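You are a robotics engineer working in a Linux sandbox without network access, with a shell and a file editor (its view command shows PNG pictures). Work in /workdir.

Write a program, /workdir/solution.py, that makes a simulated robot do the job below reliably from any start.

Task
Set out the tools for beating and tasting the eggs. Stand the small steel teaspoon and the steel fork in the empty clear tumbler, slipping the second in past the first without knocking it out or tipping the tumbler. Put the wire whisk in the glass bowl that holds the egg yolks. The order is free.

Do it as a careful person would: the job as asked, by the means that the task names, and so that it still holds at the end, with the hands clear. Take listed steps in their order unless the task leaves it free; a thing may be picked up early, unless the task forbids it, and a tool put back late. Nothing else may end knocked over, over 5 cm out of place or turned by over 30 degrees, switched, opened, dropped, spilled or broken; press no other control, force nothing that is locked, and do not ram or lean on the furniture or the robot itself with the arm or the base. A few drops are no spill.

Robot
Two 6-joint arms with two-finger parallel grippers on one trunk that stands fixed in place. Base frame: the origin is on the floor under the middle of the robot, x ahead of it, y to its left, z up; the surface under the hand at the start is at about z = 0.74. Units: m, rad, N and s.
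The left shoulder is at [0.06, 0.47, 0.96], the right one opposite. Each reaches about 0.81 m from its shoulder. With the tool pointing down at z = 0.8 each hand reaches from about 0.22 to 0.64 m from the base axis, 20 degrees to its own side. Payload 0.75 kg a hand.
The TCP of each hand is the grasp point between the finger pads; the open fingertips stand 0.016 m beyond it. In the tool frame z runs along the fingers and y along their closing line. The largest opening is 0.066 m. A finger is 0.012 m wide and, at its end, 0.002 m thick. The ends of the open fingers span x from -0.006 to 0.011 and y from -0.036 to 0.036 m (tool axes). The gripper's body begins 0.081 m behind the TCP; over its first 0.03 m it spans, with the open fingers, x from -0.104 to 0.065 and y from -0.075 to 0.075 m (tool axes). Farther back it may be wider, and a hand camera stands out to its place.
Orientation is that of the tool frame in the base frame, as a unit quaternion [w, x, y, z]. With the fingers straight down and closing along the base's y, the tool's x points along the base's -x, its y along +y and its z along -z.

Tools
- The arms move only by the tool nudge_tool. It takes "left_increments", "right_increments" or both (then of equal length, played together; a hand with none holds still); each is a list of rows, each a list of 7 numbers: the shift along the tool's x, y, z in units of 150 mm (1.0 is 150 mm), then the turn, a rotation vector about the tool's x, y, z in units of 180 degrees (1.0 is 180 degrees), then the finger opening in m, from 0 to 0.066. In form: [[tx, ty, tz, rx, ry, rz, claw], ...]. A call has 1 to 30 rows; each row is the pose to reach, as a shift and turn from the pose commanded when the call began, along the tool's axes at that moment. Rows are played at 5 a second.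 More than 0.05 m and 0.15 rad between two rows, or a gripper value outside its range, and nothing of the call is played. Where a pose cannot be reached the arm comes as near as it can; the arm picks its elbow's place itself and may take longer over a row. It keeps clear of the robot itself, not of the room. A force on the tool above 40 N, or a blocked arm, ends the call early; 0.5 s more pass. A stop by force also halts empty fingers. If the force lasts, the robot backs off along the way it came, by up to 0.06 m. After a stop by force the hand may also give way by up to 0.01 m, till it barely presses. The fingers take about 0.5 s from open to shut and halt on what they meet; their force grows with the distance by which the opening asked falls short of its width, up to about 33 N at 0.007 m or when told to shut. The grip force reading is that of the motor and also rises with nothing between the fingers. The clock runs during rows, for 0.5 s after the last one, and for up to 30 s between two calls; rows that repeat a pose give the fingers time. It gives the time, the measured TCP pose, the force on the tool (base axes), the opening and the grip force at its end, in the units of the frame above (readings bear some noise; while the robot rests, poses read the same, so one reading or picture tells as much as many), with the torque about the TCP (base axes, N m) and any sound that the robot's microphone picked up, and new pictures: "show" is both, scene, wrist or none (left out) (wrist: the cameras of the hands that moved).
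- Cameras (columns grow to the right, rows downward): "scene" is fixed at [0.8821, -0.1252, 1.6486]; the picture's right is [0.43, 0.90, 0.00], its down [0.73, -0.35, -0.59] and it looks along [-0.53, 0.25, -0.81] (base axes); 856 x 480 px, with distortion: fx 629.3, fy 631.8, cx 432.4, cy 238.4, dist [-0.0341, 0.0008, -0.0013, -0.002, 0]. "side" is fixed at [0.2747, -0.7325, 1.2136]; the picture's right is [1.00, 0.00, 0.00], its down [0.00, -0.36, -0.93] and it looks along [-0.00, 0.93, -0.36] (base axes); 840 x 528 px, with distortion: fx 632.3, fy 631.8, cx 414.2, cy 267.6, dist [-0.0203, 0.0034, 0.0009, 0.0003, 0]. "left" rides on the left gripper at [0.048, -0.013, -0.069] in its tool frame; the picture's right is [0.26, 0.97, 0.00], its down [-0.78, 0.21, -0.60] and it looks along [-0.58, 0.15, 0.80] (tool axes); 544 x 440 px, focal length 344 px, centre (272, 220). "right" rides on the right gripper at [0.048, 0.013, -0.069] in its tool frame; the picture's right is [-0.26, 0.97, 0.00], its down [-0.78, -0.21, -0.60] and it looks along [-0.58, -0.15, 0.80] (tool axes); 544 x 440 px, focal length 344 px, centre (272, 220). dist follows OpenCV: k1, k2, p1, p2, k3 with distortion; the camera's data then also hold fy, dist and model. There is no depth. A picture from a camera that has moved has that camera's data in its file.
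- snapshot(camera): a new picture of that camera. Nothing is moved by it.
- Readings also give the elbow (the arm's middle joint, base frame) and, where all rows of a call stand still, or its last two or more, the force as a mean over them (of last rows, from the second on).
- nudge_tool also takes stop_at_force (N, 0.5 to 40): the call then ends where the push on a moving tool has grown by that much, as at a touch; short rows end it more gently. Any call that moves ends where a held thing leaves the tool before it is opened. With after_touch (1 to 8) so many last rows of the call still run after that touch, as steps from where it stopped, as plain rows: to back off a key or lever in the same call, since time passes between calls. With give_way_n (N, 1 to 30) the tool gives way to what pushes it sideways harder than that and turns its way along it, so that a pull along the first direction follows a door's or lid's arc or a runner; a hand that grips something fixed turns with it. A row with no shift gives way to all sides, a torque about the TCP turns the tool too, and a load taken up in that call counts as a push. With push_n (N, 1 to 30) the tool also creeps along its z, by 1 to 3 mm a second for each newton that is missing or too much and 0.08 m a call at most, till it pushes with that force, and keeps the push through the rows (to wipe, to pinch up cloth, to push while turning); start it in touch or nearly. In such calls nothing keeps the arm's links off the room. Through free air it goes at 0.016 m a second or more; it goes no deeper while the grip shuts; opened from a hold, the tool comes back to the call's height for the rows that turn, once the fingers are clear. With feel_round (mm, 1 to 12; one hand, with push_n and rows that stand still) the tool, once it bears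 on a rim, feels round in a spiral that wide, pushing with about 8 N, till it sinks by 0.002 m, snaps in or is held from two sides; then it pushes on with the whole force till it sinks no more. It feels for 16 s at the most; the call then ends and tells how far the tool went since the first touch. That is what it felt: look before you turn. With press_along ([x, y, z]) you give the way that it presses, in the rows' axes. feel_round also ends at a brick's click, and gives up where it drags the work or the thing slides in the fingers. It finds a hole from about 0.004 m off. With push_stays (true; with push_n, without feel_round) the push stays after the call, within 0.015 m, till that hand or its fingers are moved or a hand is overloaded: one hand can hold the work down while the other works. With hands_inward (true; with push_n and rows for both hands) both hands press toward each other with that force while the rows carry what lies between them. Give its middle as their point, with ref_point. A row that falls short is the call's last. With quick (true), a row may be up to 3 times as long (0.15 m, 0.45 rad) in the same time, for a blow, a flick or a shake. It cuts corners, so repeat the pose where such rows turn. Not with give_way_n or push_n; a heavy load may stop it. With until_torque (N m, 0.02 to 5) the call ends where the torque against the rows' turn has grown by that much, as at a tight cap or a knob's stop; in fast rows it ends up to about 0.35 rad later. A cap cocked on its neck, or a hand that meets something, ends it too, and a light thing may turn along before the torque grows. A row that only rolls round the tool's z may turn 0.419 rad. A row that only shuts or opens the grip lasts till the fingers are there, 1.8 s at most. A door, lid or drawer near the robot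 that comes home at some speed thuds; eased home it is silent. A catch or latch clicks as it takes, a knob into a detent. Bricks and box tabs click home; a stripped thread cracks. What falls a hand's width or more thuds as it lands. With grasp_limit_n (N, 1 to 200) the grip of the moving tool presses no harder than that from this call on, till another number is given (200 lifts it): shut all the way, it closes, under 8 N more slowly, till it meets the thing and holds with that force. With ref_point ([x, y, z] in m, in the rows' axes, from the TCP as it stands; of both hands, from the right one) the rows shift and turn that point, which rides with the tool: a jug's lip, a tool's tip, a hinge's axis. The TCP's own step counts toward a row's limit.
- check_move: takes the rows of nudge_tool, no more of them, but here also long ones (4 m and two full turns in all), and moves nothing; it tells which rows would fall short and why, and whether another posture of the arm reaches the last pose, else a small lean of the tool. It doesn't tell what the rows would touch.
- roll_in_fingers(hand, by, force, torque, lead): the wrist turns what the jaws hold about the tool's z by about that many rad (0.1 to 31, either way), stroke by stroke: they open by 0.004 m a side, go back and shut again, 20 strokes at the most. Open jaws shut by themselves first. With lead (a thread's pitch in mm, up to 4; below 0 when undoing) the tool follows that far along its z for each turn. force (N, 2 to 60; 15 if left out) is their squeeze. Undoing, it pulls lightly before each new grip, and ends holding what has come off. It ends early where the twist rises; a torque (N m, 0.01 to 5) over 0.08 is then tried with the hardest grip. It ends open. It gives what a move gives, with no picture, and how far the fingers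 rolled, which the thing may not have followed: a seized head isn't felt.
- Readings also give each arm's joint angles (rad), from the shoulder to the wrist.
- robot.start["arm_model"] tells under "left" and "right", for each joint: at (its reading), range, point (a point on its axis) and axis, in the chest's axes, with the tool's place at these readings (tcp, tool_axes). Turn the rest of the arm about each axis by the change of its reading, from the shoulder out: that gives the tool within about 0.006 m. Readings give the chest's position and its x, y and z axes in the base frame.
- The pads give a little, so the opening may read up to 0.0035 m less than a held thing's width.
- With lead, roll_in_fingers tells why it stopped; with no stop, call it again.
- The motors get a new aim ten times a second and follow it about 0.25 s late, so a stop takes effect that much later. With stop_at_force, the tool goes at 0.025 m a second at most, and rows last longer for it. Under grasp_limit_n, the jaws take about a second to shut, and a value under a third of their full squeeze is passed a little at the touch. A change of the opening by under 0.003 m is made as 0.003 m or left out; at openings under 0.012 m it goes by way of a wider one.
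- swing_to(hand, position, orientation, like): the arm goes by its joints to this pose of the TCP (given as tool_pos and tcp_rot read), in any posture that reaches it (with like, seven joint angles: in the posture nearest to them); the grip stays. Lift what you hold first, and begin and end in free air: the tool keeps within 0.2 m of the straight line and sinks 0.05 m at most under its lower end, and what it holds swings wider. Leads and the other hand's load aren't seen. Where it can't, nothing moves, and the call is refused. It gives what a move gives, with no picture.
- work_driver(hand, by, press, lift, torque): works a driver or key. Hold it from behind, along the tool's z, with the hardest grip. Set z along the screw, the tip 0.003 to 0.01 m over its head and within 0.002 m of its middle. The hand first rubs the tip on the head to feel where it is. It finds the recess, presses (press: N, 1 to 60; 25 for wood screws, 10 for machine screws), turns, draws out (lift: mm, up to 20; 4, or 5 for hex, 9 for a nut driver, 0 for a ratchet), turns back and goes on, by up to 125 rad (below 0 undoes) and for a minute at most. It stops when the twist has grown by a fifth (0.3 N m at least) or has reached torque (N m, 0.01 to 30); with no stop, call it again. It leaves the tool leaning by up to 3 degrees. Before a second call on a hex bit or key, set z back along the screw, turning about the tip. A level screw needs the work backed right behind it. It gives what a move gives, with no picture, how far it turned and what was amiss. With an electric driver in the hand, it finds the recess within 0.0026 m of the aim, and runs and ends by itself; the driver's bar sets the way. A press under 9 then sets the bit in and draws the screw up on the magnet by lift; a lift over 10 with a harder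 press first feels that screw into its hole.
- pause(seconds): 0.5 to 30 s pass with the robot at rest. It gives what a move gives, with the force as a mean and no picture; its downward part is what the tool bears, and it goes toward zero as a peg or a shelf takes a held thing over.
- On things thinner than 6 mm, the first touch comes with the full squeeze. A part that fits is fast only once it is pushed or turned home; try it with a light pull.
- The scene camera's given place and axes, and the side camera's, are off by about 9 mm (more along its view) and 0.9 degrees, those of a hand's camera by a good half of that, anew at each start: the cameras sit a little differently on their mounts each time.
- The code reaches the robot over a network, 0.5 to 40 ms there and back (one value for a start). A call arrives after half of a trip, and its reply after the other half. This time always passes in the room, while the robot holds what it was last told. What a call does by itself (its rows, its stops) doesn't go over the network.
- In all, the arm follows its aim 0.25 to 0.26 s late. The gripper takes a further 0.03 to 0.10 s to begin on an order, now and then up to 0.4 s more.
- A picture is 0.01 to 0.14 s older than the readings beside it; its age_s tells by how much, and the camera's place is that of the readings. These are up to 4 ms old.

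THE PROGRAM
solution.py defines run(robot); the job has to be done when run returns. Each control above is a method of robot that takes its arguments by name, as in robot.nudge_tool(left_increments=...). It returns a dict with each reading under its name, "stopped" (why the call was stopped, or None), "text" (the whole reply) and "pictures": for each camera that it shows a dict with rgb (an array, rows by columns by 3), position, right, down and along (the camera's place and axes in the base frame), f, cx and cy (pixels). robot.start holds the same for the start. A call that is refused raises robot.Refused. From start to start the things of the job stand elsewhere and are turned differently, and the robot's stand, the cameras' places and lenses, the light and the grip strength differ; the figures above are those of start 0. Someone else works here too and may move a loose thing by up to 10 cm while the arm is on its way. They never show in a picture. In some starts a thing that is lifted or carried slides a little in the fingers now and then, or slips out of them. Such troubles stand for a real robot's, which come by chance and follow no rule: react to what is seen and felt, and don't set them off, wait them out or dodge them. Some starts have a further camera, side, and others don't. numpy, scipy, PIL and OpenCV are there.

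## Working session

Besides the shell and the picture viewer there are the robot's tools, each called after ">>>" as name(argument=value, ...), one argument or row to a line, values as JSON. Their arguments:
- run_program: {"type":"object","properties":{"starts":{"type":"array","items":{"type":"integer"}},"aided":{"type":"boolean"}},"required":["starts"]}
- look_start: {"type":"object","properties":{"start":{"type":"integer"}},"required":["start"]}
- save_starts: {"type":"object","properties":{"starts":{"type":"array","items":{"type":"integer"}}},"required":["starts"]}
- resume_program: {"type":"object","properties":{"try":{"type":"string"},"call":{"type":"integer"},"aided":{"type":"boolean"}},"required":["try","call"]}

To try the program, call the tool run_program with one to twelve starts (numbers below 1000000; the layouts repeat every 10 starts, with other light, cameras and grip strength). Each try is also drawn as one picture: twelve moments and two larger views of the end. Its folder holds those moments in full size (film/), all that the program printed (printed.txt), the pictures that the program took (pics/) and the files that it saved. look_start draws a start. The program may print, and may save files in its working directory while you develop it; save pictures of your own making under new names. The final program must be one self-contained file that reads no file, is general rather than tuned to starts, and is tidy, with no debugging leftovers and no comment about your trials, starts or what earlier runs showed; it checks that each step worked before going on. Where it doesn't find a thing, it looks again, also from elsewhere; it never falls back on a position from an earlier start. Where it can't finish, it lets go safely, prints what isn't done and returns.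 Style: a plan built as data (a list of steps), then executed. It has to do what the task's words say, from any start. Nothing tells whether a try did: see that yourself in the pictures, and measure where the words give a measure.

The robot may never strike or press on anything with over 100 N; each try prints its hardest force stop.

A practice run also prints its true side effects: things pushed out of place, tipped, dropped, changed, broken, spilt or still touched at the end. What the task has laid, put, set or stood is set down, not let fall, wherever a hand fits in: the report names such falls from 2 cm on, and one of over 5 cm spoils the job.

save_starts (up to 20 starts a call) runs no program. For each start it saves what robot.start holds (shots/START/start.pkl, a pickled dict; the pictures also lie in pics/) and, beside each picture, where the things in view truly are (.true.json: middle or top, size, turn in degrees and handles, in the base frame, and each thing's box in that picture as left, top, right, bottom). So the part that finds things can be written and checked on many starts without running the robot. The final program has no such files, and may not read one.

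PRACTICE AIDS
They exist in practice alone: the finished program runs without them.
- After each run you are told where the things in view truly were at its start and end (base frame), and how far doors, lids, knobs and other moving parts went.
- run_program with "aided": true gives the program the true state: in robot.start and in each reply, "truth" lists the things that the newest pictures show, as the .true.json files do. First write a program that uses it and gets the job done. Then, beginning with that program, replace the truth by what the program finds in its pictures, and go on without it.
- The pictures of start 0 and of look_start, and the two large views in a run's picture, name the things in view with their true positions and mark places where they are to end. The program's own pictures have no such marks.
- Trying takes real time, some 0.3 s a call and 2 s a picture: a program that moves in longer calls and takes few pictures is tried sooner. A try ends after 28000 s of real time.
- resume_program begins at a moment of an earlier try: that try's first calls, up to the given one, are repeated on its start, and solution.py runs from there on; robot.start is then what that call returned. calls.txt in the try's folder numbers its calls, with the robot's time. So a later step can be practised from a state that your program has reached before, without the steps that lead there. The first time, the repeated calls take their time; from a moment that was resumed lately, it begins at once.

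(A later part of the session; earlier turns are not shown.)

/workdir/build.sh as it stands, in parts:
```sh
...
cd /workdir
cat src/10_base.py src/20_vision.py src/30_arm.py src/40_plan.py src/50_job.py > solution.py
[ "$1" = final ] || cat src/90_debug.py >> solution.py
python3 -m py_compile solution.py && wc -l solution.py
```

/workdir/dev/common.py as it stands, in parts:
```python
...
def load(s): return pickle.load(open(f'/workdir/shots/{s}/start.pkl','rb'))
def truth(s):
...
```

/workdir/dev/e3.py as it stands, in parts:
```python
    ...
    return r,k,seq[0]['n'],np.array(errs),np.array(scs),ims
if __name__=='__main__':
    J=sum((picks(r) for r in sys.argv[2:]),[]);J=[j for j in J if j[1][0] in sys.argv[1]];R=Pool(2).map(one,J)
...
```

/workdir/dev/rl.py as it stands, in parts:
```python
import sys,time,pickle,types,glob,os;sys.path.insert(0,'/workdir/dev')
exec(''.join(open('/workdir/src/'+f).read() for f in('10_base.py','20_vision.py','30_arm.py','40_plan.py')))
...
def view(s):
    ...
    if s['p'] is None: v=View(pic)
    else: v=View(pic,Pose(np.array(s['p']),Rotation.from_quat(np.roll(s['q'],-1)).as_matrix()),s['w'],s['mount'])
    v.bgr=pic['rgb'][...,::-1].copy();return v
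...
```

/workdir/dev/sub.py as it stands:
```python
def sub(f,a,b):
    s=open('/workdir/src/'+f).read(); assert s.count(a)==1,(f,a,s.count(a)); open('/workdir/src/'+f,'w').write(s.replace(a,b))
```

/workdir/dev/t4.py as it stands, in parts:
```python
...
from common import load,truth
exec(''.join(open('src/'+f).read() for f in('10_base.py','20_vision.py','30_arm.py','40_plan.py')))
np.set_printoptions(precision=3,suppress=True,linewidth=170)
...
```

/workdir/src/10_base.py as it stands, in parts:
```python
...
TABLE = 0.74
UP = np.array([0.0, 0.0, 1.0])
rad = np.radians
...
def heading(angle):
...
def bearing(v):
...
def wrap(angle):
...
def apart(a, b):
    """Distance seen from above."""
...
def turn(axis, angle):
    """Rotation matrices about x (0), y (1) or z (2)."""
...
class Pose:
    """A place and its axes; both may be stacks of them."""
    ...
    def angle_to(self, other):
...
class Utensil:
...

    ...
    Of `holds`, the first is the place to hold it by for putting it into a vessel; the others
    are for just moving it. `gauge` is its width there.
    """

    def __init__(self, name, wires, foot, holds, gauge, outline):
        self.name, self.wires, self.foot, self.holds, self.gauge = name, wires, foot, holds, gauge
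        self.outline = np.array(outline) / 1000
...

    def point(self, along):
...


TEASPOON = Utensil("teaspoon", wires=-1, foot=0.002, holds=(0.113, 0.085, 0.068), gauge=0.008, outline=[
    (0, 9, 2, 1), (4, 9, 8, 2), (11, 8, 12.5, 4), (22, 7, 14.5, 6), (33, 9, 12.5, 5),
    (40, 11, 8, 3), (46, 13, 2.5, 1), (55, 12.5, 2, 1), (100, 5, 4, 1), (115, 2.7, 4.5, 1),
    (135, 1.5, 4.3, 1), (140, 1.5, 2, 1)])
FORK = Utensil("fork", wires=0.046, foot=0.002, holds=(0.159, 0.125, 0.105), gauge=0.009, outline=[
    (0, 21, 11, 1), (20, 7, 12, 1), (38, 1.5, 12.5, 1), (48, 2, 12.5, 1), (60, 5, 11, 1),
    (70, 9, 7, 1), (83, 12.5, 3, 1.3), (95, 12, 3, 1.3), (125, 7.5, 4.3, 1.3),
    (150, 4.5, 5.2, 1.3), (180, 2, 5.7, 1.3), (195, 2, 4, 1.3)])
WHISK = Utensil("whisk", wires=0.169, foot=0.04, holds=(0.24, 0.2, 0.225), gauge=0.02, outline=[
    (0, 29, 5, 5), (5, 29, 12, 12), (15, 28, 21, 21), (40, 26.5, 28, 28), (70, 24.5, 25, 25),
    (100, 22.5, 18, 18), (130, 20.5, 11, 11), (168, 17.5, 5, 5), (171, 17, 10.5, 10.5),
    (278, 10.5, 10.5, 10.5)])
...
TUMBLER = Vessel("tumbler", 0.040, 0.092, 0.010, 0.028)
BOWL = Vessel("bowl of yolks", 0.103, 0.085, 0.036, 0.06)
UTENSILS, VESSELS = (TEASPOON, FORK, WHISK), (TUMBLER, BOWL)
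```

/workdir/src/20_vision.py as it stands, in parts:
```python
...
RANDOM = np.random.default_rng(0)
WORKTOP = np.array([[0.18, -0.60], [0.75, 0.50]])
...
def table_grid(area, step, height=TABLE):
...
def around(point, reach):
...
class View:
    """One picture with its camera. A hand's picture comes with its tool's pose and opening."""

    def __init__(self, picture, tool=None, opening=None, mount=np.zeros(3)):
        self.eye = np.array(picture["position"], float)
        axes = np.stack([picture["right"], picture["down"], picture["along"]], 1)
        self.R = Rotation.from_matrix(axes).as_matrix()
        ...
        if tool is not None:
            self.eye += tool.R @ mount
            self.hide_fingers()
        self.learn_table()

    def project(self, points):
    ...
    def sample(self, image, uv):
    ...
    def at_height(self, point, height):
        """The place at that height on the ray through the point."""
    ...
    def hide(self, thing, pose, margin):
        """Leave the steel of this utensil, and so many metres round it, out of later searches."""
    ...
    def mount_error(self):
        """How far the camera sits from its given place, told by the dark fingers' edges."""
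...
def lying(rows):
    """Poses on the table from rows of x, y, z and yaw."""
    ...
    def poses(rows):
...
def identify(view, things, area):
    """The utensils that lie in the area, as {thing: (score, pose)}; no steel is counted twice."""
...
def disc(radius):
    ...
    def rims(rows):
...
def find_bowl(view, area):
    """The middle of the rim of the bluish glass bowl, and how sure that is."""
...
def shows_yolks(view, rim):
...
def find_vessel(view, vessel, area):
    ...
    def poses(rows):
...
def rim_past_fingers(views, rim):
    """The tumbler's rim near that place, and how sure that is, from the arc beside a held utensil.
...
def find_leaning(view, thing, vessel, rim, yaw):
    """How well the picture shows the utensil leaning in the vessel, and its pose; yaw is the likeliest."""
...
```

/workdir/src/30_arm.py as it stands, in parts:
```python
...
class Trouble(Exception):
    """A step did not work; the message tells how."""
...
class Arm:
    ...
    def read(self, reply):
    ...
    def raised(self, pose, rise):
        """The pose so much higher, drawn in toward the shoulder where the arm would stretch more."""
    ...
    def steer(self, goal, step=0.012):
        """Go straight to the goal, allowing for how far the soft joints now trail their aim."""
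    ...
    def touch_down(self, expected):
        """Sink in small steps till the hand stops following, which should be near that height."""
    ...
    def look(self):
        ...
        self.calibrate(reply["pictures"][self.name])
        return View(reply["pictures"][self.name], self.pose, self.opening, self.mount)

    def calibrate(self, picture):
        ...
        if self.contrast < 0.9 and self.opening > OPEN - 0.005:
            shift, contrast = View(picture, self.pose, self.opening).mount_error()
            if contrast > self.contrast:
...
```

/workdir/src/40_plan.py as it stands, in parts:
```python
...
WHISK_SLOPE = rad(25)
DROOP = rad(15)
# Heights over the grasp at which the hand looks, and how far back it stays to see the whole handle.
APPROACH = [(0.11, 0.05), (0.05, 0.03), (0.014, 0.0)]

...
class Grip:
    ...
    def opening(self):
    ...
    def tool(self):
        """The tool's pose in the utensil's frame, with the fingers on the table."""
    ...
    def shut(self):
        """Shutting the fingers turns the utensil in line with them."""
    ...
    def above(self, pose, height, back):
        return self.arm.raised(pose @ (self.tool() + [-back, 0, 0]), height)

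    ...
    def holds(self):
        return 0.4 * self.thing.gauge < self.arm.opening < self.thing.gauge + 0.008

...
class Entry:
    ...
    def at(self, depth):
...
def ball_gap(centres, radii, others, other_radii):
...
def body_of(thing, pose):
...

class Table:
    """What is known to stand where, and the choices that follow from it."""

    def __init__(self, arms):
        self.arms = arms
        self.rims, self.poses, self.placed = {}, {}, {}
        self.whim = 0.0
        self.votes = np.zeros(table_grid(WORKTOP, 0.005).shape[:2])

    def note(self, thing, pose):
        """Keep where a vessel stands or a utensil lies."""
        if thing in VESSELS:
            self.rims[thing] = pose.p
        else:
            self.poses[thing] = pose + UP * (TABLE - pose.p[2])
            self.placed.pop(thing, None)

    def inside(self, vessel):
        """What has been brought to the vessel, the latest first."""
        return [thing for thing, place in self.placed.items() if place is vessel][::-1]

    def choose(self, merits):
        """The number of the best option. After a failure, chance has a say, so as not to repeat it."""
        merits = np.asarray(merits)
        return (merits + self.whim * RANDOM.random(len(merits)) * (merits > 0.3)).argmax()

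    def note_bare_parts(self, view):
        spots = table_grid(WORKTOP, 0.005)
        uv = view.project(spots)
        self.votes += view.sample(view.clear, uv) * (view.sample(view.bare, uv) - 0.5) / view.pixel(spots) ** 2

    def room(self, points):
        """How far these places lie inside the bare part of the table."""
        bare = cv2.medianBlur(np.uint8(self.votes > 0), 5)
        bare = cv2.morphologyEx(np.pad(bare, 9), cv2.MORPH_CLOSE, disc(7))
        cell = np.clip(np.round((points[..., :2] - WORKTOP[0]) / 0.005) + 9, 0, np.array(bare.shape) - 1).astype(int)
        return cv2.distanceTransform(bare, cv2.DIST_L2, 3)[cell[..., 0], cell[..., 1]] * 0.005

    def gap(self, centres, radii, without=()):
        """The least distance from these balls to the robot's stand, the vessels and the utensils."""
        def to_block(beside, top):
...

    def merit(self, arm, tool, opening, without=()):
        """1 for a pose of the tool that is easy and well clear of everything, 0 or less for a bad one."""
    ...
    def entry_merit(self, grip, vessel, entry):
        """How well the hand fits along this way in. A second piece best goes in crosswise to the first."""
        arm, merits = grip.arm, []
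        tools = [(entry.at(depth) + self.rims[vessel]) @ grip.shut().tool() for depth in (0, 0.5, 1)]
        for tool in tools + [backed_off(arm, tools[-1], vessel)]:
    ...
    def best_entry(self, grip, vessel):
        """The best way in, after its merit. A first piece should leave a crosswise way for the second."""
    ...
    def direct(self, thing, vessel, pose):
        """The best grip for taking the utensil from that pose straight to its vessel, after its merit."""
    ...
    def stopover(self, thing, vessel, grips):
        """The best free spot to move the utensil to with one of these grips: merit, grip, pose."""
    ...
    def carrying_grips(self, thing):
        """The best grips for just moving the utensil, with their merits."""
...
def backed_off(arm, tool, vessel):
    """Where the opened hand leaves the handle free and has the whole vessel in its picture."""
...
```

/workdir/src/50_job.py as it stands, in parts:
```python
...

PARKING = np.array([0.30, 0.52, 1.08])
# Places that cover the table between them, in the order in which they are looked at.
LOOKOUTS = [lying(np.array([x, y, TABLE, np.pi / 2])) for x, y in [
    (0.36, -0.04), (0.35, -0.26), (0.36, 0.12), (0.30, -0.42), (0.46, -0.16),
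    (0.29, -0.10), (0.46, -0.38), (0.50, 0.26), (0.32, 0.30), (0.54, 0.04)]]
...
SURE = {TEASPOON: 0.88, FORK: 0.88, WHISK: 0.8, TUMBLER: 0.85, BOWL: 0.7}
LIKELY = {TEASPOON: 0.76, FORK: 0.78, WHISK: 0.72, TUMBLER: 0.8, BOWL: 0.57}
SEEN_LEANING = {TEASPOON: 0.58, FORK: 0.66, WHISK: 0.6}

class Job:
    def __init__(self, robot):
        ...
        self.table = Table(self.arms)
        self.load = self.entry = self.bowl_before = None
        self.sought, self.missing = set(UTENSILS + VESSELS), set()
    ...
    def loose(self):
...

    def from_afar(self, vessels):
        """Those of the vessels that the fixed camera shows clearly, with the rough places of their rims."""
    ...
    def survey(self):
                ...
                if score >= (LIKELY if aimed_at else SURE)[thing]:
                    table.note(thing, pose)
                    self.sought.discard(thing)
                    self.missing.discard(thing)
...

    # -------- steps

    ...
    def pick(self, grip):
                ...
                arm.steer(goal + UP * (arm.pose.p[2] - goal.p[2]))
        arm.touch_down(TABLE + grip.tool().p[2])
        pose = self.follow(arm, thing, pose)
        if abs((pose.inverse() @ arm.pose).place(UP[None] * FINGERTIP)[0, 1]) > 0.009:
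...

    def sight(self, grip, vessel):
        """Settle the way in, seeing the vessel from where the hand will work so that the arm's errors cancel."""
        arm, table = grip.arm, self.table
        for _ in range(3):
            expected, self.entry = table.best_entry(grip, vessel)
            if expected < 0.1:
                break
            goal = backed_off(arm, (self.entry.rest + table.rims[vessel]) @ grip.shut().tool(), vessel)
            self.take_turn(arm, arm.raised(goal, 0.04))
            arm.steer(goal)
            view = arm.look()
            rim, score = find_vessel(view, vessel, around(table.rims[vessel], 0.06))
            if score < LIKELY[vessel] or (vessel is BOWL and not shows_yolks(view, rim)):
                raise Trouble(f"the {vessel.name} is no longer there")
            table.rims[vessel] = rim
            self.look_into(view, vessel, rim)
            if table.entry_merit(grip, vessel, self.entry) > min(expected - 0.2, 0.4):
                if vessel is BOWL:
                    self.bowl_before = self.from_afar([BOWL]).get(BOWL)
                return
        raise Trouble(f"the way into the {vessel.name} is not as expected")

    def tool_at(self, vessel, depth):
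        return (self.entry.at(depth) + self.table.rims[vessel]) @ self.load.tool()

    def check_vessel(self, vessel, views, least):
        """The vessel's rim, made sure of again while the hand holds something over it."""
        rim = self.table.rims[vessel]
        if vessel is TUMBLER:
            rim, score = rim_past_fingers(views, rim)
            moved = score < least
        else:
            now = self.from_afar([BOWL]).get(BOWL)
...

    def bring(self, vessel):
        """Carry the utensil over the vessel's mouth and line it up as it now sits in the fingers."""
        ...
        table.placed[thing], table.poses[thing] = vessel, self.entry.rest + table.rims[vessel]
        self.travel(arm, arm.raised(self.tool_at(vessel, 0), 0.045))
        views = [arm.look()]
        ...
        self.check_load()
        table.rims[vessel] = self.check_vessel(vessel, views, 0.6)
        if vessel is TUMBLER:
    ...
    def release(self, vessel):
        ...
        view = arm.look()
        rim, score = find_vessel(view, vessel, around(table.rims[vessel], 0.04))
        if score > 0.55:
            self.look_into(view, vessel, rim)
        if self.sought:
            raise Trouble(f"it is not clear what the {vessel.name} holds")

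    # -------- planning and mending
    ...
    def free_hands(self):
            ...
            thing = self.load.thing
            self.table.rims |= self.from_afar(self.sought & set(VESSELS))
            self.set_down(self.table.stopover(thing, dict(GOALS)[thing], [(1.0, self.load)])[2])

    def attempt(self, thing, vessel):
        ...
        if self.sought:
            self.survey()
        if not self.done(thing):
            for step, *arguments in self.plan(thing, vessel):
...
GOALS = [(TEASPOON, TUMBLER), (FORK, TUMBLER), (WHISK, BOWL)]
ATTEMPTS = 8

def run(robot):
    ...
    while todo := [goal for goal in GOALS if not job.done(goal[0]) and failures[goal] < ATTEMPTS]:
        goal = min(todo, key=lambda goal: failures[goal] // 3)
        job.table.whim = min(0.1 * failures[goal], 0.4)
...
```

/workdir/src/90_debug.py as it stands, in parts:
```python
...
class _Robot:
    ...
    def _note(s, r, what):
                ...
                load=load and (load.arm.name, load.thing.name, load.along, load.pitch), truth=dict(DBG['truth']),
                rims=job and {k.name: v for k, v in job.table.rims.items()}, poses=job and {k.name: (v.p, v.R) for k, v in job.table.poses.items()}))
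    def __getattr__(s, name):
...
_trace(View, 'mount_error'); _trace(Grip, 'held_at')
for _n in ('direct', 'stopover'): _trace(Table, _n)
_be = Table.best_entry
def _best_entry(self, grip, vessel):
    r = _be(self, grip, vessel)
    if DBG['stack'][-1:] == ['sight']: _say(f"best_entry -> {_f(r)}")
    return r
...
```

View /workdir/pics/m1.png

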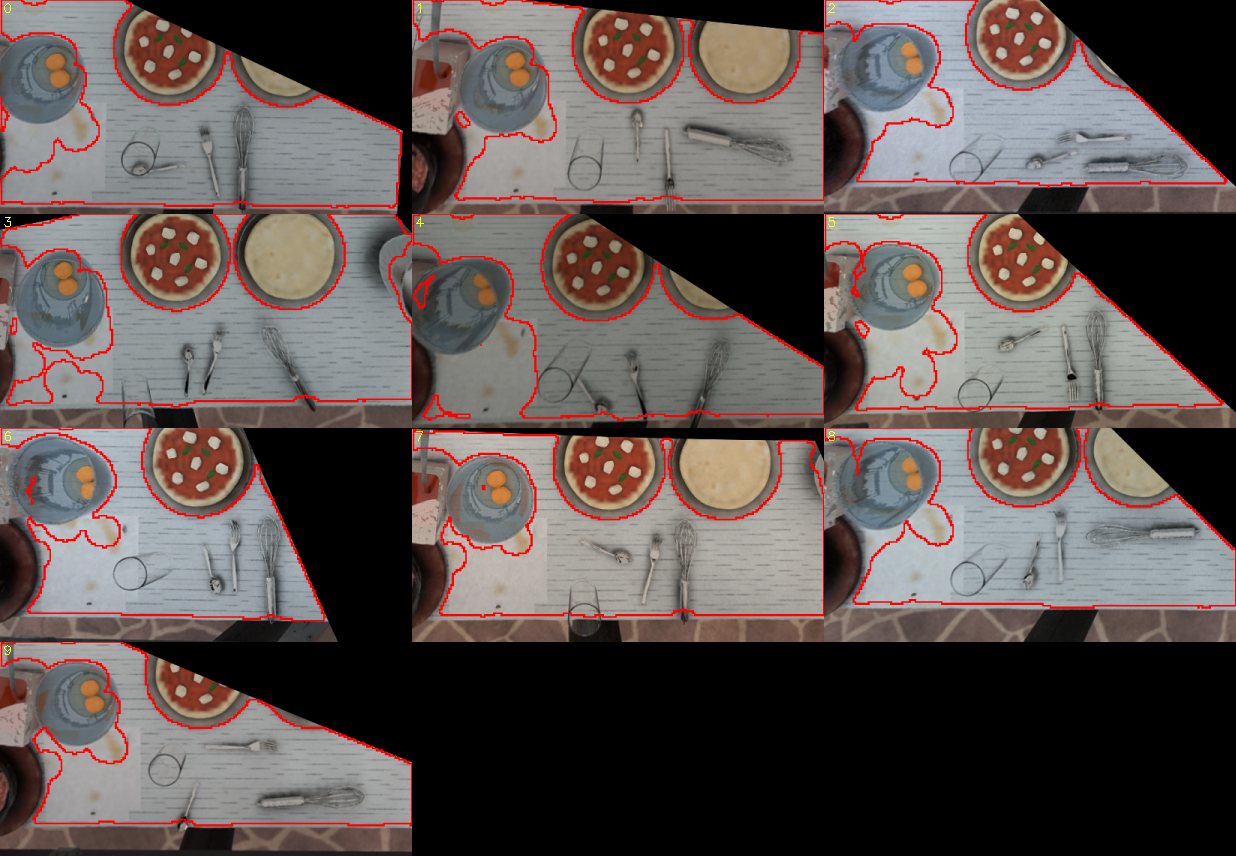

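View /workdir/pics/m2.png

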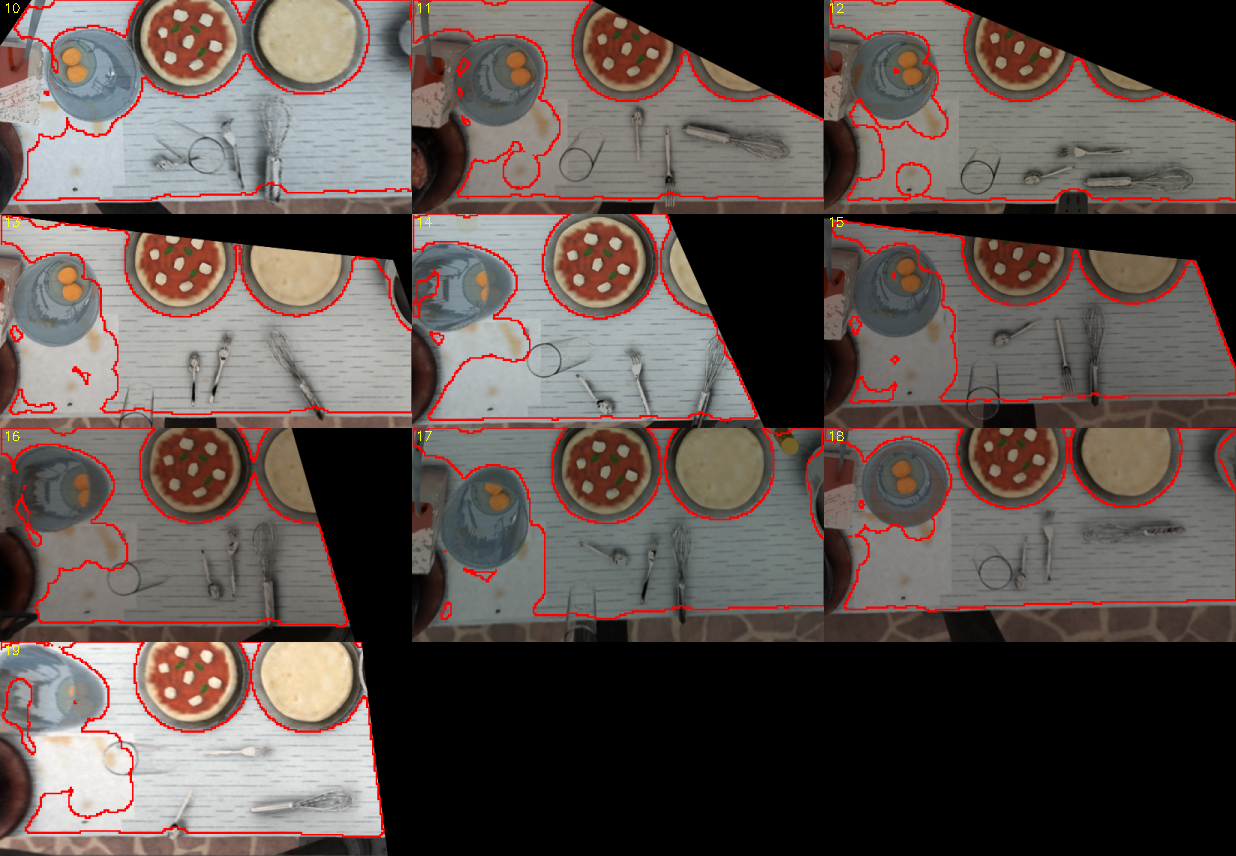

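```bash
cd /workdir; cp -r src /tmp/src_018; cat dev/t4.py; cat > /tmp/ed.py <<'E'
import sys; sys.path.insert(0,'/workdir/dev')
from sub import sub
# ---- base
sub('10_base.py','''    are for just moving it. `gauge` is its width there.
    """

''','''    are for just moving it. `gauge` is its width there.
    """
    height = 0.0

''')
# ---- vision
sub('20_vision.py','''    """One picture with its camera. A hand's picture comes with its tool's pose and opening."""

    def __init__(self, picture, tool=None, opening=None, mount=np.zeros(3)):
        self.eye = np.array(picture["position"], float)
''','''    """One picture with its camera, moved by `shift`. A hand's picture comes with its tool's pose and opening."""

    def __init__(self, picture, shift=np.zeros(3), tool=None, opening=None):
        self.eye = picture["position"] + shift
''')
sub('20_vision.py','''            self.eye += tool.R @ mount
''','')
sub('30_arm.py','View(reply["pictures"][self.name], self.pose, self.opening, self.mount)','View(reply["pictures"][self.name], self.pose.R @ self.mount, self.pose, self.opening)')
sub('30_arm.py','View(picture, self.pose, self.opening).mount_error()','View(picture, tool=self.pose, opening=self.opening).mount_error()')
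# ---- plan
sub('40_plan.py','''        return self.arm.raised(pose @ (self.tool() + [-back, 0, 0]), height)''',
'''        return self.arm.raised(pose @ (self.tool() + [-back, -height * np.tan(self.roll), 0]), height)''')
sub('40_plan.py','''        return 0.4 * self.thing.gauge < self.arm.opening < self.thing.gauge + 0.008''',
'''        """Whether the fingers have the handle, be it by its edges or by its faces."""
        return 0.6 * self.thing.outline[-1, 3] < self.arm.opening < self.thing.gauge + 0.008''')
s=open('/workdir/src/40_plan.py').read()
a=s.index('class Table:');b=s.index('    def merit(self')
s=s[:a]+'''class Table:
    """A map of what stands where, and the choices that follow from it.

    The fixed camera is off by much the same for all that it has `mapped`; that `offset` is
    learnt whenever a hand sees one of these things from close by.
    """

    def __init__(self, arms):
        self.arms = arms
        self.poses, self.placed, self.mapped = {}, {}, set()
        self.offset, self.whim = np.zeros(3), 0.0
        self.corner = self.bare = None

    def note(self, thing, pose):
        """Keep where a utensil lies, or a vessel stands with all that it holds."""
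        pose = pose + UP * (TABLE + thing.height - pose.p[2])
        for content in self.inside(thing):
            self.poses[content] += pose.p - self.poses[thing].p
        self.poses[thing] = pose
        self.placed.pop(thing, None)

    def agrees(self, thing, pose, within=0.05):
        known = self.poses.get(thing)
        return known is not None and apart(known.p, pose.p) < within and known.angle_to(pose) < 0.3

    def align(self, thing, pose):
        """Note what a hand sees from close by. Unless the thing was moved, the whole map shifts with it."""
        if thing in self.mapped and self.agrees(thing, pose, 0.06):
            shift = (pose.p - self.poses[thing].p) * [1, 1, 0]
            self.offset, self.corner = self.offset + shift, self.corner + shift[:2]
            self.poses = {other: known + shift for other, known in self.poses.items()}
        self.note(thing, pose)

    def inside(self, vessel):
        """What has been brought to the vessel, the latest first."""
        return [thing for thing, place in self.placed.items() if place is vessel][::-1]

    def choose(self, merits):
        """The number of the best option. After a failure, chance has a say, so as not to repeat it."""
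        merits = np.asarray(merits)
        return (merits + self.whim * RANDOM.random(len(merits)) * (merits > 0.3)).argmax()

    def note_bare_parts(self, view):
        bare = np.uint8(view.sample(view.bare, view.project(table_grid(WORKTOP, CELL))) > 0.5)
        bare = cv2.morphologyEx(np.pad(cv2.medianBlur(bare, 5), 9), cv2.MORPH_CLOSE, disc(7))
        self.corner, self.bare = WORKTOP[0] - 9 * CELL, cv2.distanceTransform(bare, cv2.DIST_L2, 3) * CELL

    def room(self, points):
        """How far these places lie inside the bare part of the table."""
        cell = np.clip(np.round((points[..., :2] - self.corner) / CELL), 0, np.array(self.bare.shape) - 1).astype(int)
        return self.bare[cell[..., 0], cell[..., 1]]

    def gap(self, centres, radii, without=()):
        """The least distance from these balls to the robot's stand, the vessels and the utensils.

        A piece in the tumbler may lean any way once another has gone in past it.
        """
        def to_block(beside, top):
            return np.hypot(np.maximum(beside, 0), np.maximum(centres[..., 2] - top, 0)) - radii

        gaps = [to_block(centres[..., 0] - 0.18, 0.85)]
        for thing, pose in self.poses.items():
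            if thing in VESSELS:
                gaps.append(to_block(apart(centres, pose.p) - thing.radius, pose.p[2]))
            elif thing not in without:
                gaps.append(ball_gap(centres, radii, *body_of(thing, pose)))
        for thing in [thing for thing in self.inside(TUMBLER) if thing not in without][1:]:
            gaps.append(to_block(apart(centres, self.poses[TUMBLER].p) - 0.5 * thing.length, TABLE + thing.length))
        return np.min(gaps, 0).min(-1)

'''+s[b:]
s=s.replace('self.rims[vessel]','self.poses[vessel].p').replace('DROOP = rad(15)\n','DROOP = rad(15)\nCELL = 0.005\n')
open('/workdir/src/40_plan.py','w').write(s)
s=open('/workdir/src/50_job.py').read()
a=s.index('    def from_afar(');b=s.index('    # -------- steps')
s=s[:a]+'''    def found(self, thing):
        self.sought.discard(thing)
        self.missing.discard(thing)

    def look_into(self, view, vessel, rim):
        """Strike off the utensils that a hand's picture shows in the vessel."""
        table = self.table
        for thing in table.inside(vessel):
            score, pose = find_leaning(view, thing, vessel, rim, bearing(table.poses[thing].R[:, 0]))
            if score >= SEEN_LEANING[thing]:
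                table.poses[thing] = pose + (table.poses[vessel].p - rim)
                self.found(thing)
                view.hide(thing, pose, 0.003)

    def lying_in(self, view, area):
        for thing in filter(self.done, UTENSILS):
            view.hide(thing, self.table.poses[thing], 0.025)
        return identify(view, self.loose(), area) if self.loose() else {}

    def study(self, view):
        """What a picture shows, as {thing: (score, pose)}."""
        seen = {}
        for vessel in VESSELS:
            rim, score = find_vessel(view, vessel, WORKTOP)
            if score > 0.55:
                seen[vessel] = score, Pose(rim, CROSSWISE)
                if view.tool is not None and self.sought & set(self.table.inside(vessel)):
                    self.look_into(view, vessel, rim)
        return seen | self.lying_in(view, WORKTOP)

    def from_afar(self):
        """The fixed camera's view, and what it shows, each thing at its proper height."""
        view = View(self.robot.snapshot(camera="scene")["pictures"]["scene"], self.table.offset)
        return view, {thing: (score, Pose(view.at_height(pose.p, TABLE + thing.height), pose.R))
                      for thing, (score, pose) in self.study(view).items()}

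    def adopt(self, afar):
        """Map what the fixed camera shows beyond doubt, or where it is known to be; wires are too fine for it."""
        for thing, (score, pose) in afar.items():
            if thing is not WHISK and (score >= SURE[thing] or self.table.agrees(thing, pose)):
                self.table.note(thing, pose)
                self.table.mapped.add(thing)
                self.found(thing)

    def look_at(self, target):
        """Study the place with the hand that gets at it best; each find is placed by the nearest mapped thing."""
        table = self.table
        options = [(*table.vantage(arm, target), arm) for arm in self.arms]
        merit, vantage, arm = max(options, key=lambda option: option[0] - 0.2 * self.parked(option[2]))
        if merit < 0:
            return {}
        self.take_turn(arm, vantage)
        seen = self.study(arm.look())
        marks = [(pose.p, table.poses[thing].p - pose.p) for thing, (_, pose) in seen.items()
                 if thing in table.mapped and table.agrees(thing, pose, 0.08)]
        for thing, (score, pose) in seen.items():
            error = min([(0.2, np.zeros(3))] + [(apart(mark, pose.p), error) for mark, error in marks],
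                        key=lambda pair: pair[0])[1]
            seen[thing] = score, pose + error
        return seen

    def search(self, hints):
        """Look with the hands at the hints, then at doubtful finds, then all over, till nothing is sought."""
        queue = [(2, *hint) for hint in hints] + [(0, None, lookout) for lookout in LOOKOUTS]
        doubtful = []
        while queue and self.sought:
            _, wanted, target = queue.pop(np.argmax([urgency for urgency, _, _ in queue]))
            if wanted and wanted not in self.sought:
                continue
            for thing, (score, pose) in self.look_at(target).items():
                aimed_at = thing is wanted and apart(pose.p, target.p) < 0.08
                if thing in self.sought and score >= (LIKELY if aimed_at else SURE)[thing]:
                    if thing in self.table.placed or not self.table.agrees(thing, pose):
                        self.table.note(thing, pose)
                    self.found(thing)
                elif not any(thing is other and apart(pose.p, place) < 0.03 for other, place in doubtful):
                    doubtful.append((thing, pose.p))
                    queue.append((score - LIKELY[thing] + 0.03, thing, pose))
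        self.missing |= self.sought
        self.sought = set()

    def survey(self):
        """Bring the map up to date, from afar where that will do."""
        for arm in self.arms:
            self.park(arm)
        view, afar = self.from_afar()
        self.table.note_bare_parts(view)
        self.table.mapped = set()
        self.adopt(afar)
        self.search([(thing, pose) for thing, (_, pose) in afar.items()] + list(self.table.poses.items()))
        self.adopt(afar)

'''+s[b:]
a=s.index('    def sight(');b=s.index('    def bring(')
s=s[:a]+'''    def sight(self, grip, vessel):
        """Settle the way in, seeing the vessel from where the hand will work so that the arm's errors cancel."""
        arm, table = grip.arm, self.table
        expected, self.entry = table.best_entry(grip, vessel)
        goal = backed_off(arm, (self.entry.rest + table.poses[vessel].p) @ grip.shut().tool(), vessel)
        self.take_turn(arm, arm.raised(goal, 0.04))
        arm.steer(goal)
        view = arm.look()
        self.rim, score = find_vessel(view, vessel, around(table.poses[vessel].p, 0.08))
        if score < LIKELY[vessel] or (vessel is BOWL and not shows_yolks(view, self.rim)):
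            raise Trouble(f"the {vessel.name} is no longer there")
        table.align(vessel, Pose(self.rim, CROSSWISE))
        self.look_into(view, vessel, self.rim)
        if table.entry_merit(grip, vessel, self.entry) < min(expected - 0.2, 0.3):
            raise Trouble(f"the way into the {vessel.name} is not as expected")

    def tool_at(self, depth):
        return (self.entry.at(depth) + self.rim) @ self.load.tool()

    def check_vessel(self, vessel, views, least):
        """The vessel's rim, made sure of again while the hand holds something over it."""
        if vessel is TUMBLER:
            rim, score = rim_past_fingers(views, self.rim)
            moved = score < least
        else:
            rim, (score, pose) = self.rim, self.from_afar()[1].get(vessel, (0, None))
            moved = vessel in self.table.mapped and score >= SURE[vessel] and not self.table.agrees(vessel, pose, 0.025)
        if moved:
            raise Trouble(f"the {vessel.name} is no longer there")
        return rim

'''+s[b:]
s=s.replace('self.tool_at(vessel, ','self.tool_at(')
open('/workdir/src/50_job.py','w').write(s)
sub('50_job.py','self.load = self.entry = self.bowl_before = None','self.load = self.entry = self.rim = None')
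sub('50_job.py','''LOOKOUTS = [lying(np.array([x, y, TABLE, np.pi / 2])) for x, y in [''','''LOOKOUTS = [Pose(np.array([x, y, TABLE]), CROSSWISE) for x, y in [''')
sub('50_job.py','''PARKING = np.array([0.30, 0.52, 1.08])
''','''PARKING = np.array([0.30, 0.52, 1.08])
CROSSWISE = turn(2, np.pi / 2)
''')
sub('50_job.py','WHISK: 0.6}','WHISK: 0.69}')
sub('50_job.py','''        table.note(thing, pose)
        if table.grip_merit''','''        table.align(thing, pose)
        if table.grip_merit''')
sub('50_job.py','self.entry.rest + table.rims[vessel]','self.entry.rest + table.poses[vessel].p')
sub('50_job.py','table.rims[vessel] = self.check_vessel','self.rim = self.check_vessel')
sub('50_job.py','around(table.rims[vessel], 0.04)','around(self.rim, 0.04)')
sub('50_job.py','''            self.table.rims |= self.from_afar(self.sought & set(VESSELS))
''','''            self.adopt(self.from_afar()[1])
''')
sub('50_job.py','''        if self.sought:
            self.survey()
''','''        self.survey()
''')
sub('50_job.py','''        arm.touch_down(TABLE + grip.tool().p[2])
''','''        arm.touch_down(TABLE + grip.tool().p[2])
''')
sub('50_job.py','ATTEMPTS = 8','ATTEMPTS = 10')
sub('50_job.py','failures[goal] // 3','failures[goal] // 5')
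sub('90_debug.py','''rims=job and {k.name: v for k, v in job.table.rims.items()}, poses''','''rim=job and job.rim, offset=job and job.table.offset, poses''')
sub('90_debug.py',"""for _n in ('direct', 'stopover'): _trace(Table, _n)""","""for _n in ('direct', 'stopover'): _trace(Table, _n)
_al = Table.align
def _align(self, thing, pose):
    _al(self, thing, pose); _say(f"align {thing.name} offset {self.offset * 1000} mapped {_f(self.mapped)}")
Table.align = _align""")
E
python3 /tmp/ed.py; grep -n "rims\b" src/*.py | grep -v 20_vision; sed -i "s/else: v=View(pic,Pose(np.array(s\['p'\]),Rotation.from_quat(np.roll(s\['q'\],-1)).as_matrix()),s\['w'\],s\['mount'\])/else:\n        T=Pose(np.array(s['p']),Rotation.from_quat(np.roll(s['q'],-1)).as_matrix());v=View(pic,T.R@s['mount'],T,s['w'])/" dev/rl.py; ./build.sh
```

```text
import sys,time,pickle,types;sys.path.insert(0,'dev')
from common import load,truth
exec(''.join(open('src/'+f).read() for f in('10_base.py','20_vision.py','30_arm.py','40_plan.py')))
np.set_printoptions(precision=3,suppress=True,linewidth=170)
G=lambda g:f"{g.arm.name} s={g.along} a={np.degrees(g.pitch):.0f} r={np.degrees(g.roll):.0f} k={np.degrees(g.skew):.0f}"
for s in range(10):
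    st=load(s);th=truth(s);rb=types.SimpleNamespace(start=st);T=Table([Arm(rb,'left'),Arm(rb,'right')])
    T.note_bare_parts(View(st['pictures']['scene']))
    T.rims={TUMBLER:np.r_[th['tumbler']['centre'][:2],0.832],BOWL:np.r_[th['glass bowl']['centre'][:2],0.825]}
    for U in(TEASPOON,FORK,WHISK): T.poses[U]=lying(np.r_[th[U.name]['centre'][:2],0.74,rad(th[U.name]['yaw'])])
    for U,V in((TEASPOON,TUMBLER),(FORK,TUMBLER),(WHISK,BOWL)):
        t0=time.time();m,g=T.direct(U,V,T.poses[U]);e=T.best_entry(g,V)[1];line=f'{s} {U.name[:5]:5s} direct {m:.2f} '
        if m<0.45:
            m2,g2,sp=T.stopover(U,V,T.carrying_grips(U));T.poses[U]=sp
            line+=f'-> relay {m2:.2f} {G(g2)} to {sp.p[:2]} {np.degrees(bearing(sp.R[:,0])):.0f} ';m,g=T.direct(U,V,T.poses[U]);e=T.best_entry(g,V)[1];line+=f'direct {m:.2f} '
        az=bearing(e.rest.R[:,0])+(np.pi if V is TUMBLER else 0)
        print(line,G(g),f'az {np.degrees(wrap(az)):.0f} off {(e.rest.p*e.rest.R[:,1]).sum():.3f} em {T.entry_merit(g,V,e):.2f} {time.time()-t0:.1f}s')
        if V is TUMBLER:
            T.placed[U]=V;R=turn(2,az+np.pi)@turn(1,rad(57));T.poses[U]=Pose(T.rims[V]-UP*0.08-heading(az)*0.022-R@U.point(0.0),R)
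1506 solution.py
```

```bash
cd /workdir; export OMP_NUM_THREADS=1; python3 - <<'E'
import sys; sys.path.insert(0,'/workdir/dev')
from sub import sub
sub('50_job.py','''        """Map what the fixed camera shows beyond doubt, or where it is known to be; wires are too fine for it."""
        for thing, (score, pose) in afar.items():
            if thing is not WHISK and (score >= SURE[thing] or self.table.agrees(thing, pose)):
                self.table.note(thing, pose)
                self.table.mapped.add(thing)
''','''        """Map what the fixed camera shows beyond doubt, or where it is known to be.

        It takes a nearer look to make out the whisk's wires, or what stands in a vessel.
        """
        table = self.table
        for thing, (score, pose) in afar.items():
            if thing not in (WHISK, *table.placed) and (score >= SURE[thing] or table.agrees(thing, pose)):
                table.note(thing, pose)
                table.mapped.add(thing)
''')
E
cat > dev/t5.py <<'E'
import sys,time,pickle,types;sys.path.insert(0,'dev')
from common import load,truth
exec(''.join(open('src/'+f).read() for f in('10_base.py','20_vision.py','30_arm.py','40_plan.py')))
np.set_printoptions(precision=3,suppress=True,linewidth=170)
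G=lambda g:f"{g.arm.name} s={g.along} a={np.degrees(g.pitch):.0f} r={np.degrees(g.roll):.0f} k={np.degrees(g.skew):.0f}"
def table(s):
    st=load(s);th=truth(s);rb=types.SimpleNamespace(start=st);T=Table([Arm(rb,'right'),Arm(rb,'left')])
    v=View(st['pictures']['scene']);r,_=find_bowl(v,WORKTOP);v.eye+=np.r_[th['glass bowl']['centre'][:2]-v.at_height(r,0.825)[:2],0]
    T.note_bare_parts(v)
    T.note(TUMBLER,lying(np.r_[th['tumbler']['centre'],0]));T.note(BOWL,lying(np.r_[th['glass bowl']['centre'],0]))
    for U in UTENSILS: T.note(U,lying(np.r_[th[U.name]['centre'][:2],0.74,rad(th[U.name]['yaw'])]))
    return T
def plan(T,U,V):
    try:
        m,g=T.direct(U,V,T.poses[U]);line=f'direct {m:.2f} '
        if m<0.45:
            m2,g2,sp=T.stopover(U,V,T.carrying_grips(U))
            if m2>m:
                m,g=T.direct(U,V,sp);line+=f'-> relay {m2:.2f} {G(g2)} to {sp.p[:2]} {np.degrees(bearing(sp.R[:,0])):.0f} direct {m:.2f} ';m=min(m,m2)
        e=T.best_entry(g,V)[1];az=bearing(e.rest.R[:,0])+(np.pi if V is TUMBLER else 0)
        return m,az,line+G(g)+f' az {np.degrees(wrap(az)):.0f} em {T.entry_merit(g,V,e):.2f}'
    except Trouble as t: return -9,0,str(t)
def put(T,U,V,az):
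    T.placed[U]=V
    if V is TUMBLER: R=turn(2,az+np.pi)@turn(1,rad(57));T.poses[U]=Pose(T.poses[V].p-UP*0.08-heading(az)*0.022-R@U.point(0.0),R)
    else: R=turn(2,az)@turn(1,rad(20));T.poses[U]=Pose(T.poses[V].p-UP*0.04+heading(az)*0.05-R@U.point(0.045),R)
GO=((TEASPOON,TUMBLER),(FORK,TUMBLER),(WHISK,BOWL))
if __name__=='__main__':
  mode=sys.argv[1];rng=np.random.default_rng(1)
  for s in map(int,sys.argv[2:]):
    T=table(s)
    for U,V in (GO if mode!='rev' else (GO[1],GO[0])):
        if mode=='move':
            keep=T.poses[U];ms=[]
            while len(ms)<8:
                p=Pose(keep.p+heading(rng.uniform(0,7))*rng.uniform(0.04,0.1),keep.R);c,r=body_of(U,p)
                if T.gap(c+[1,0,0]*np.array([0]),r,[U])<0.008 or T.room(c[3:-3]).min()<0.005: continue
                T.poses[U]=p;m,_,l=plan(T,U,V);ms.append(round(m,2))
                if m<0.1: print('    ',s,U.name,p.p[:2],round(np.degrees(bearing(p.R[:,0]))),l[:100])
            T.poses[U]=keep;print(s,U.name,sorted(map(float,ms)),flush=True)
        m,az,l=plan(T,U,V)
        if mode!='move': print(s,U.name[:5],f'{m:.2f}',l,flush=True)
        put(T,U,V,az)
E
(python3 dev/t5.py n 0 1 2 3 4 > /tmp/a.txt & python3 dev/t5.py n 5 6 7 8 9 > /tmp/b.txt; wait); cat /tmp/a.txt /tmp/b.txt; python3 dev/t5.py rev 0 1 2 3 4 5 6 7 8 9 | grep teasp
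```

```text
0 teasp 0.96 direct 0.96 right s=0.113 a=12 r=0 k=0 az 20 em 0.99
0 fork 0.84 direct 0.84 right s=0.159 a=2 r=0 k=0 az 100 em 0.84
0 whisk 0.94 direct -2.22 -> relay 0.94 right s=0.2 a=0 r=0 k=0 to [ 0.355 -0.175] -60 direct 0.94 left s=0.24 a=22 r=0 k=0 az 0 em 1.00
1 teasp 0.96 direct 0.96 right s=0.113 a=12 r=0 k=0 az 10 em 1.00
1 fork 0.88 direct 0.88 right s=0.159 a=2 r=0 k=0 az 100 em 0.88
1 whisk 0.62 direct -3.66 -> relay 0.62 right s=0.2 a=12 r=0 k=0 to [ 0.355 -0.25 ] -60 direct 0.62 left s=0.24 a=32 r=0 k=0 az 0 em 1.00
2 teasp 0.94 direct 0.12 -> relay 0.94 right s=0.068 a=0 r=0 k=12 to [ 0.43 -0.1 ] 105 direct 0.94 right s=0.113 a=22 r=0 k=0 az 10 em 1.00
2 fork 0.88 direct 0.88 right s=0.159 a=2 r=0 k=0 az 100 em 0.88
2 whisk 0.76 direct -2.43 -> relay 0.76 right s=0.2 a=12 r=0 k=0 to [ 0.33 -0.25] -75 direct 0.89 left s=0.24 a=32 r=0 k=0 az 0 em 1.00
3 teasp 0.64 direct 0.64 right s=0.113 a=2 r=0 k=0 az 100 em 0.85
3 fork 0.94 direct 0.40 -> relay 0.94 right s=0.125 a=12 r=0 k=0 to [ 0.355 -0.075] -45 direct 0.94 left s=0.159 a=22 r=0 k=0 az 10 em 1.00
3 whisk 1.00 direct -7.01 -> relay 1.00 right s=0.2 a=-12 r=0 k=0 to [ 0.33  -0.175] -75 direct 1.00 left s=0.24 a=12 r=0 k=0 az 0 em 1.00
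4 teasp 0.85 direct -0.90 -> relay 0.85 left s=0.068 a=12 r=12 k=0 to [0.305 0.025] -90 direct 0.94 left s=0.113 a=22 r=0 k=0 az -10 em 1.00
4 fork 0.92 direct 0.14 -> relay 0.92 right s=0.105 a=12 r=0 k=0 to [ 0.355 -0.15 ] 15 direct 0.92 right s=0.159 a=2 r=0 k=0 az 80 em 0.92
4 whisk 0.89 direct -3.20 -> relay 0.89 right s=0.2 a=-12 r=-12 k=0 to [ 0.355 -0.225] -60 direct 0.89 left s=0.24 a=32 r=0 k=0 az 0 em 1.00
5 teasp 0.89 direct 0.89 right s=0.113 a=32 r=0 k=0 az 20 em 0.99
5 fork 0.87 direct 0.87 right s=0.159 a=2 r=0 k=0 az 110 em 0.87
5 whisk 0.48 direct -2.86 -> relay 0.48 right s=0.2 a=0 r=0 k=0 to [ 0.355 -0.175] -45 direct 0.48 left s=0.24 a=12 r=0 k=0 az 0 em 1.00
6 teasp 0.96 direct -0.10 -> relay 0.96 right s=0.068 a=12 r=-12 k=0 to [ 0.33 -0.05] 165 direct 0.96 right s=0.113 a=12 r=0 k=0 az 10 em 1.00
6 fork 0.88 direct 0.88 right s=0.159 a=12 r=0 k=0 az 100 em 0.88
6 whisk 0.61 direct -2.86 -> relay 0.61 right s=0.2 a=0 r=0 k=0 to [ 0.38  -0.125] -30 direct 0.70 left s=0.24 a=12 r=0 k=0 az 0 em 1.00
7 teasp 0.89 direct 0.89 left s=0.113 a=32 r=0 k=0 az 10 em 1.00
7 fork 0.88 direct 0.88 right s=0.159 a=2 r=0 k=0 az 100 em 0.88
7 whisk 0.72 direct -2.86 -> relay 0.72 right s=0.2 a=-25 r=0 k=0 to [ 0.43  -0.075] -105 direct 0.92 left s=0.24 a=22 r=0 k=0 az 0 em 1.00
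8 teasp 0.96 direct -0.05 -> relay 0.96 right s=0.085 a=12 r=-12 k=0 to [ 0.355 -0.225] 120 direct 0.96 right s=0.113 a=12 r=0 k=0 az 20 em 0.99
8 fork 0.84 direct 0.84 right s=0.159 a=12 r=0 k=0 az 100 em 0.84
8 whisk 0.89 direct -13.29 -> relay 0.89 right s=0.2 a=12 r=0 k=0 to [ 0.38  -0.225] -60 direct 0.89 left s=0.24 a=32 r=0 k=0 az 0 em 1.00
9 teasp 0.96 direct 0.07 -> relay 0.96 right s=0.068 a=12 r=0 k=0 to [ 0.33 -0.05] 135 direct 0.96 right s=0.113 a=12 r=0 k=0 az 20 em 0.99
9 fork 0.93 direct -0.04 -> relay 0.93 right s=0.105 a=0 r=0 k=0 to [ 0.355 -0.125] -60 direct 0.93 left s=0.159 a=12 r=0 k=0 az -70 em 0.93
9 whisk 0.94 direct -2.44 -> relay 0.94 right s=0.2 a=12 r=0 k=0 to [ 0.355 -0.2  ] -60 direct 0.94 left s=0.24 a=22 r=0 k=0 az 0 em 1.00
0 teasp 0.84 direct 0.84 right s=0.113 a=12 r=0 k=0 az 100 em 0.84
1 teasp 0.88 direct 0.88 right s=0.113 a=12 r=0 k=0 az 100 em 0.88
2 teasp 0.88 direct 0.88 right s=0.113 a=12 r=0 k=0 az 100 em 0.88
3 teasp 0.64 direct 0.64 left s=0.113 a=2 r=0 k=0 az -160 em 0.71
4 teasp 0.85 direct -0.90 -> relay 0.85 left s=0.068 a=12 r=12 k=0 to [0.305 0.025] -90 direct 0.92 left s=0.113 a=22 r=0 k=0 az -80 em 0.92
5 teasp 0.85 direct 0.85 right s=0.113 a=12 r=0 k=0 az 120 em 0.85
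6 teasp 0.88 direct -0.10 -> relay 0.88 right s=0.068 a=0 r=0 k=0 to [ 0.355 -0.075] 165 direct 0.88 right s=0.113 a=12 r=0 k=0 az 100 em 0.88
7 teasp 0.75 direct 0.75 left s=0.113 a=32 r=0 k=-10 az -30 em 0.94
8 teasp 0.82 direct -0.05 -> relay 0.84 right s=0.085 a=12 r=-12 k=0 to [ 0.38 -0.05] 150 direct 0.82 right s=0.113 a=2 r=0 k=0 az 110 em 0.82
9 teasp 0.93 direct 0.07 -> relay 0.93 right s=0.068 a=12 r=0 k=0 to [ 0.305 -0.075] -75 direct 0.93 left s=0.113 a=12 r=0 k=0 az -70 em 0.93
```

```bash
cd /workdir; export OMP_NUM_THREADS=1; (timeout 560 python3 dev/t5.py move 0 1 2 3 4 > /tmp/a.txt & timeout 560 python3 dev/t5.py move 5 6 7 8 9 > /tmp/b.txt; wait); cat /tmp/a.txt /tmp/b.txt
```

```text
     0 teaspoon [0.333 0.104] 95 direct -0.44 -> relay 0.05 left s=0.068 a=-12 r=-22 k=12 to [0.305 0.075] 75 direct 0.96 right s=0.1
0 teaspoon [0.05, 0.49, 0.77, 0.81, 0.91, 0.94, 0.96, 0.96]
0 fork [0.48, 0.84, 0.84, 0.84, 0.93, 0.93, 0.93, 0.93]
0 whisk [0.94, 0.94, 0.94, 0.94, 0.94, 0.94, 0.94, 0.94]
1 teaspoon [0.2, 0.34, 0.6, 0.9, 0.9, 0.96, 0.96, 0.96]
1 fork [0.68, 0.88, 0.88, 0.88, 0.88, 0.88, 0.88, 0.88]
1 whisk [0.62, 0.62, 0.62, 0.62, 0.62, 0.62, 0.62, 0.62]
     2 teaspoon [ 0.381 -0.122] 103 direct -0.18 -> relay -0.15 right s=0.085 a=12 r=22 k=0 to [ 0.405 -0.125] 105 direct 0.94 right s=0
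2 teaspoon [-0.15, 0.46, 0.88, 0.88, 0.94, 0.94, 0.94, 0.94]
2 fork [0.87, 0.88, 0.88, 0.88, 0.88, 0.88, 0.88, 0.88]
2 whisk [0.76, 0.76, 0.76, 0.76, 0.76, 0.76, 0.76, 0.76]
3 teaspoon [0.25, 0.46, 0.76, 0.89, 0.89, 0.89, 0.89, 0.89]
3 fork [0.75, 0.76, 0.81, 0.94, 0.94, 0.94, 0.94, 0.94]
3 whisk [0.97, 1.0, 1.0, 1.0, 1.0, 1.0, 1.0, 1.0]
4 teaspoon [0.25, 0.72, 0.85, 0.9, 0.94, 0.96, 0.96, 0.96]
4 fork [0.92, 0.92, 0.92, 0.92, 0.92, 0.92, 0.92, 0.92]
4 whisk [0.89, 0.89, 0.89, 0.89, 0.89, 0.89, 0.89, 0.89]
5 teaspoon [0.73, 0.79, 0.79, 0.89, 0.89, 0.89, 0.89, 0.89]
     5 fork [ 0.418 -0.17 ] -171 direct -0.28 -> relay 0.04 right s=0.105 a=0 r=22 k=0 to [ 0.405 -0.15 ] -165 direct 0.34 right s=0.
5 fork [0.04, 0.53, 0.87, 0.87, 0.87, 0.87, 0.87, 0.87]
5 whisk [0.47, 0.47, 0.48, 0.48, 0.48, 0.48, 0.48, 0.48]
6 teaspoon [0.11, 0.55, 0.64, 0.77, 0.95, 0.96, 0.96, 0.96]
6 fork [0.13, 0.55, 0.62, 0.83, 0.88, 0.88, 0.88, 0.88]
6 whisk [0.61, 0.61, 0.61, 0.61, 0.61, 0.61, 0.61, 0.61]
     7 teaspoon [0.344 0.016] -109 direct -0.08 left s=0.113 a=32 r=0 k=-10 az 10 em 1.00
7 teaspoon [-0.08, 0.66, 0.74, 0.74, 0.74, 0.74, 0.75, 0.89]
7 fork [0.76, 0.88, 0.88, 0.88, 0.88, 0.88, 0.88, 0.88]
7 whisk [0.35, 0.35, 0.35, 0.35, 0.72, 0.72, 0.72, 0.72]
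     8 teaspoon [0.382 0.005] 169 direct -1.41 -> relay -0.48 right s=0.068 a=-12 r=-22 k=0 to [ 0.38  -0.025] 135 direct 0.96 right s
8 teaspoon [-0.48, 0.21, 0.27, 0.63, 0.68, 0.94, 0.94, 0.96]
8 fork [0.4, 0.62, 0.84, 0.84, 0.84, 0.84, 0.84, 0.84]
8 whisk [0.89, 0.89, 0.89, 0.89, 0.89, 0.89, 0.89, 0.89]
9 teaspoon [0.48, 0.63, 0.84, 0.92, 0.96, 0.96, 0.96, 0.96]
9 fork [0.79, 0.84, 0.84, 0.84, 0.84, 0.93, 0.93, 0.93]
9 whisk [0.65, 0.78, 0.89, 0.89, 0.94, 0.94, 0.94, 0.94]
```

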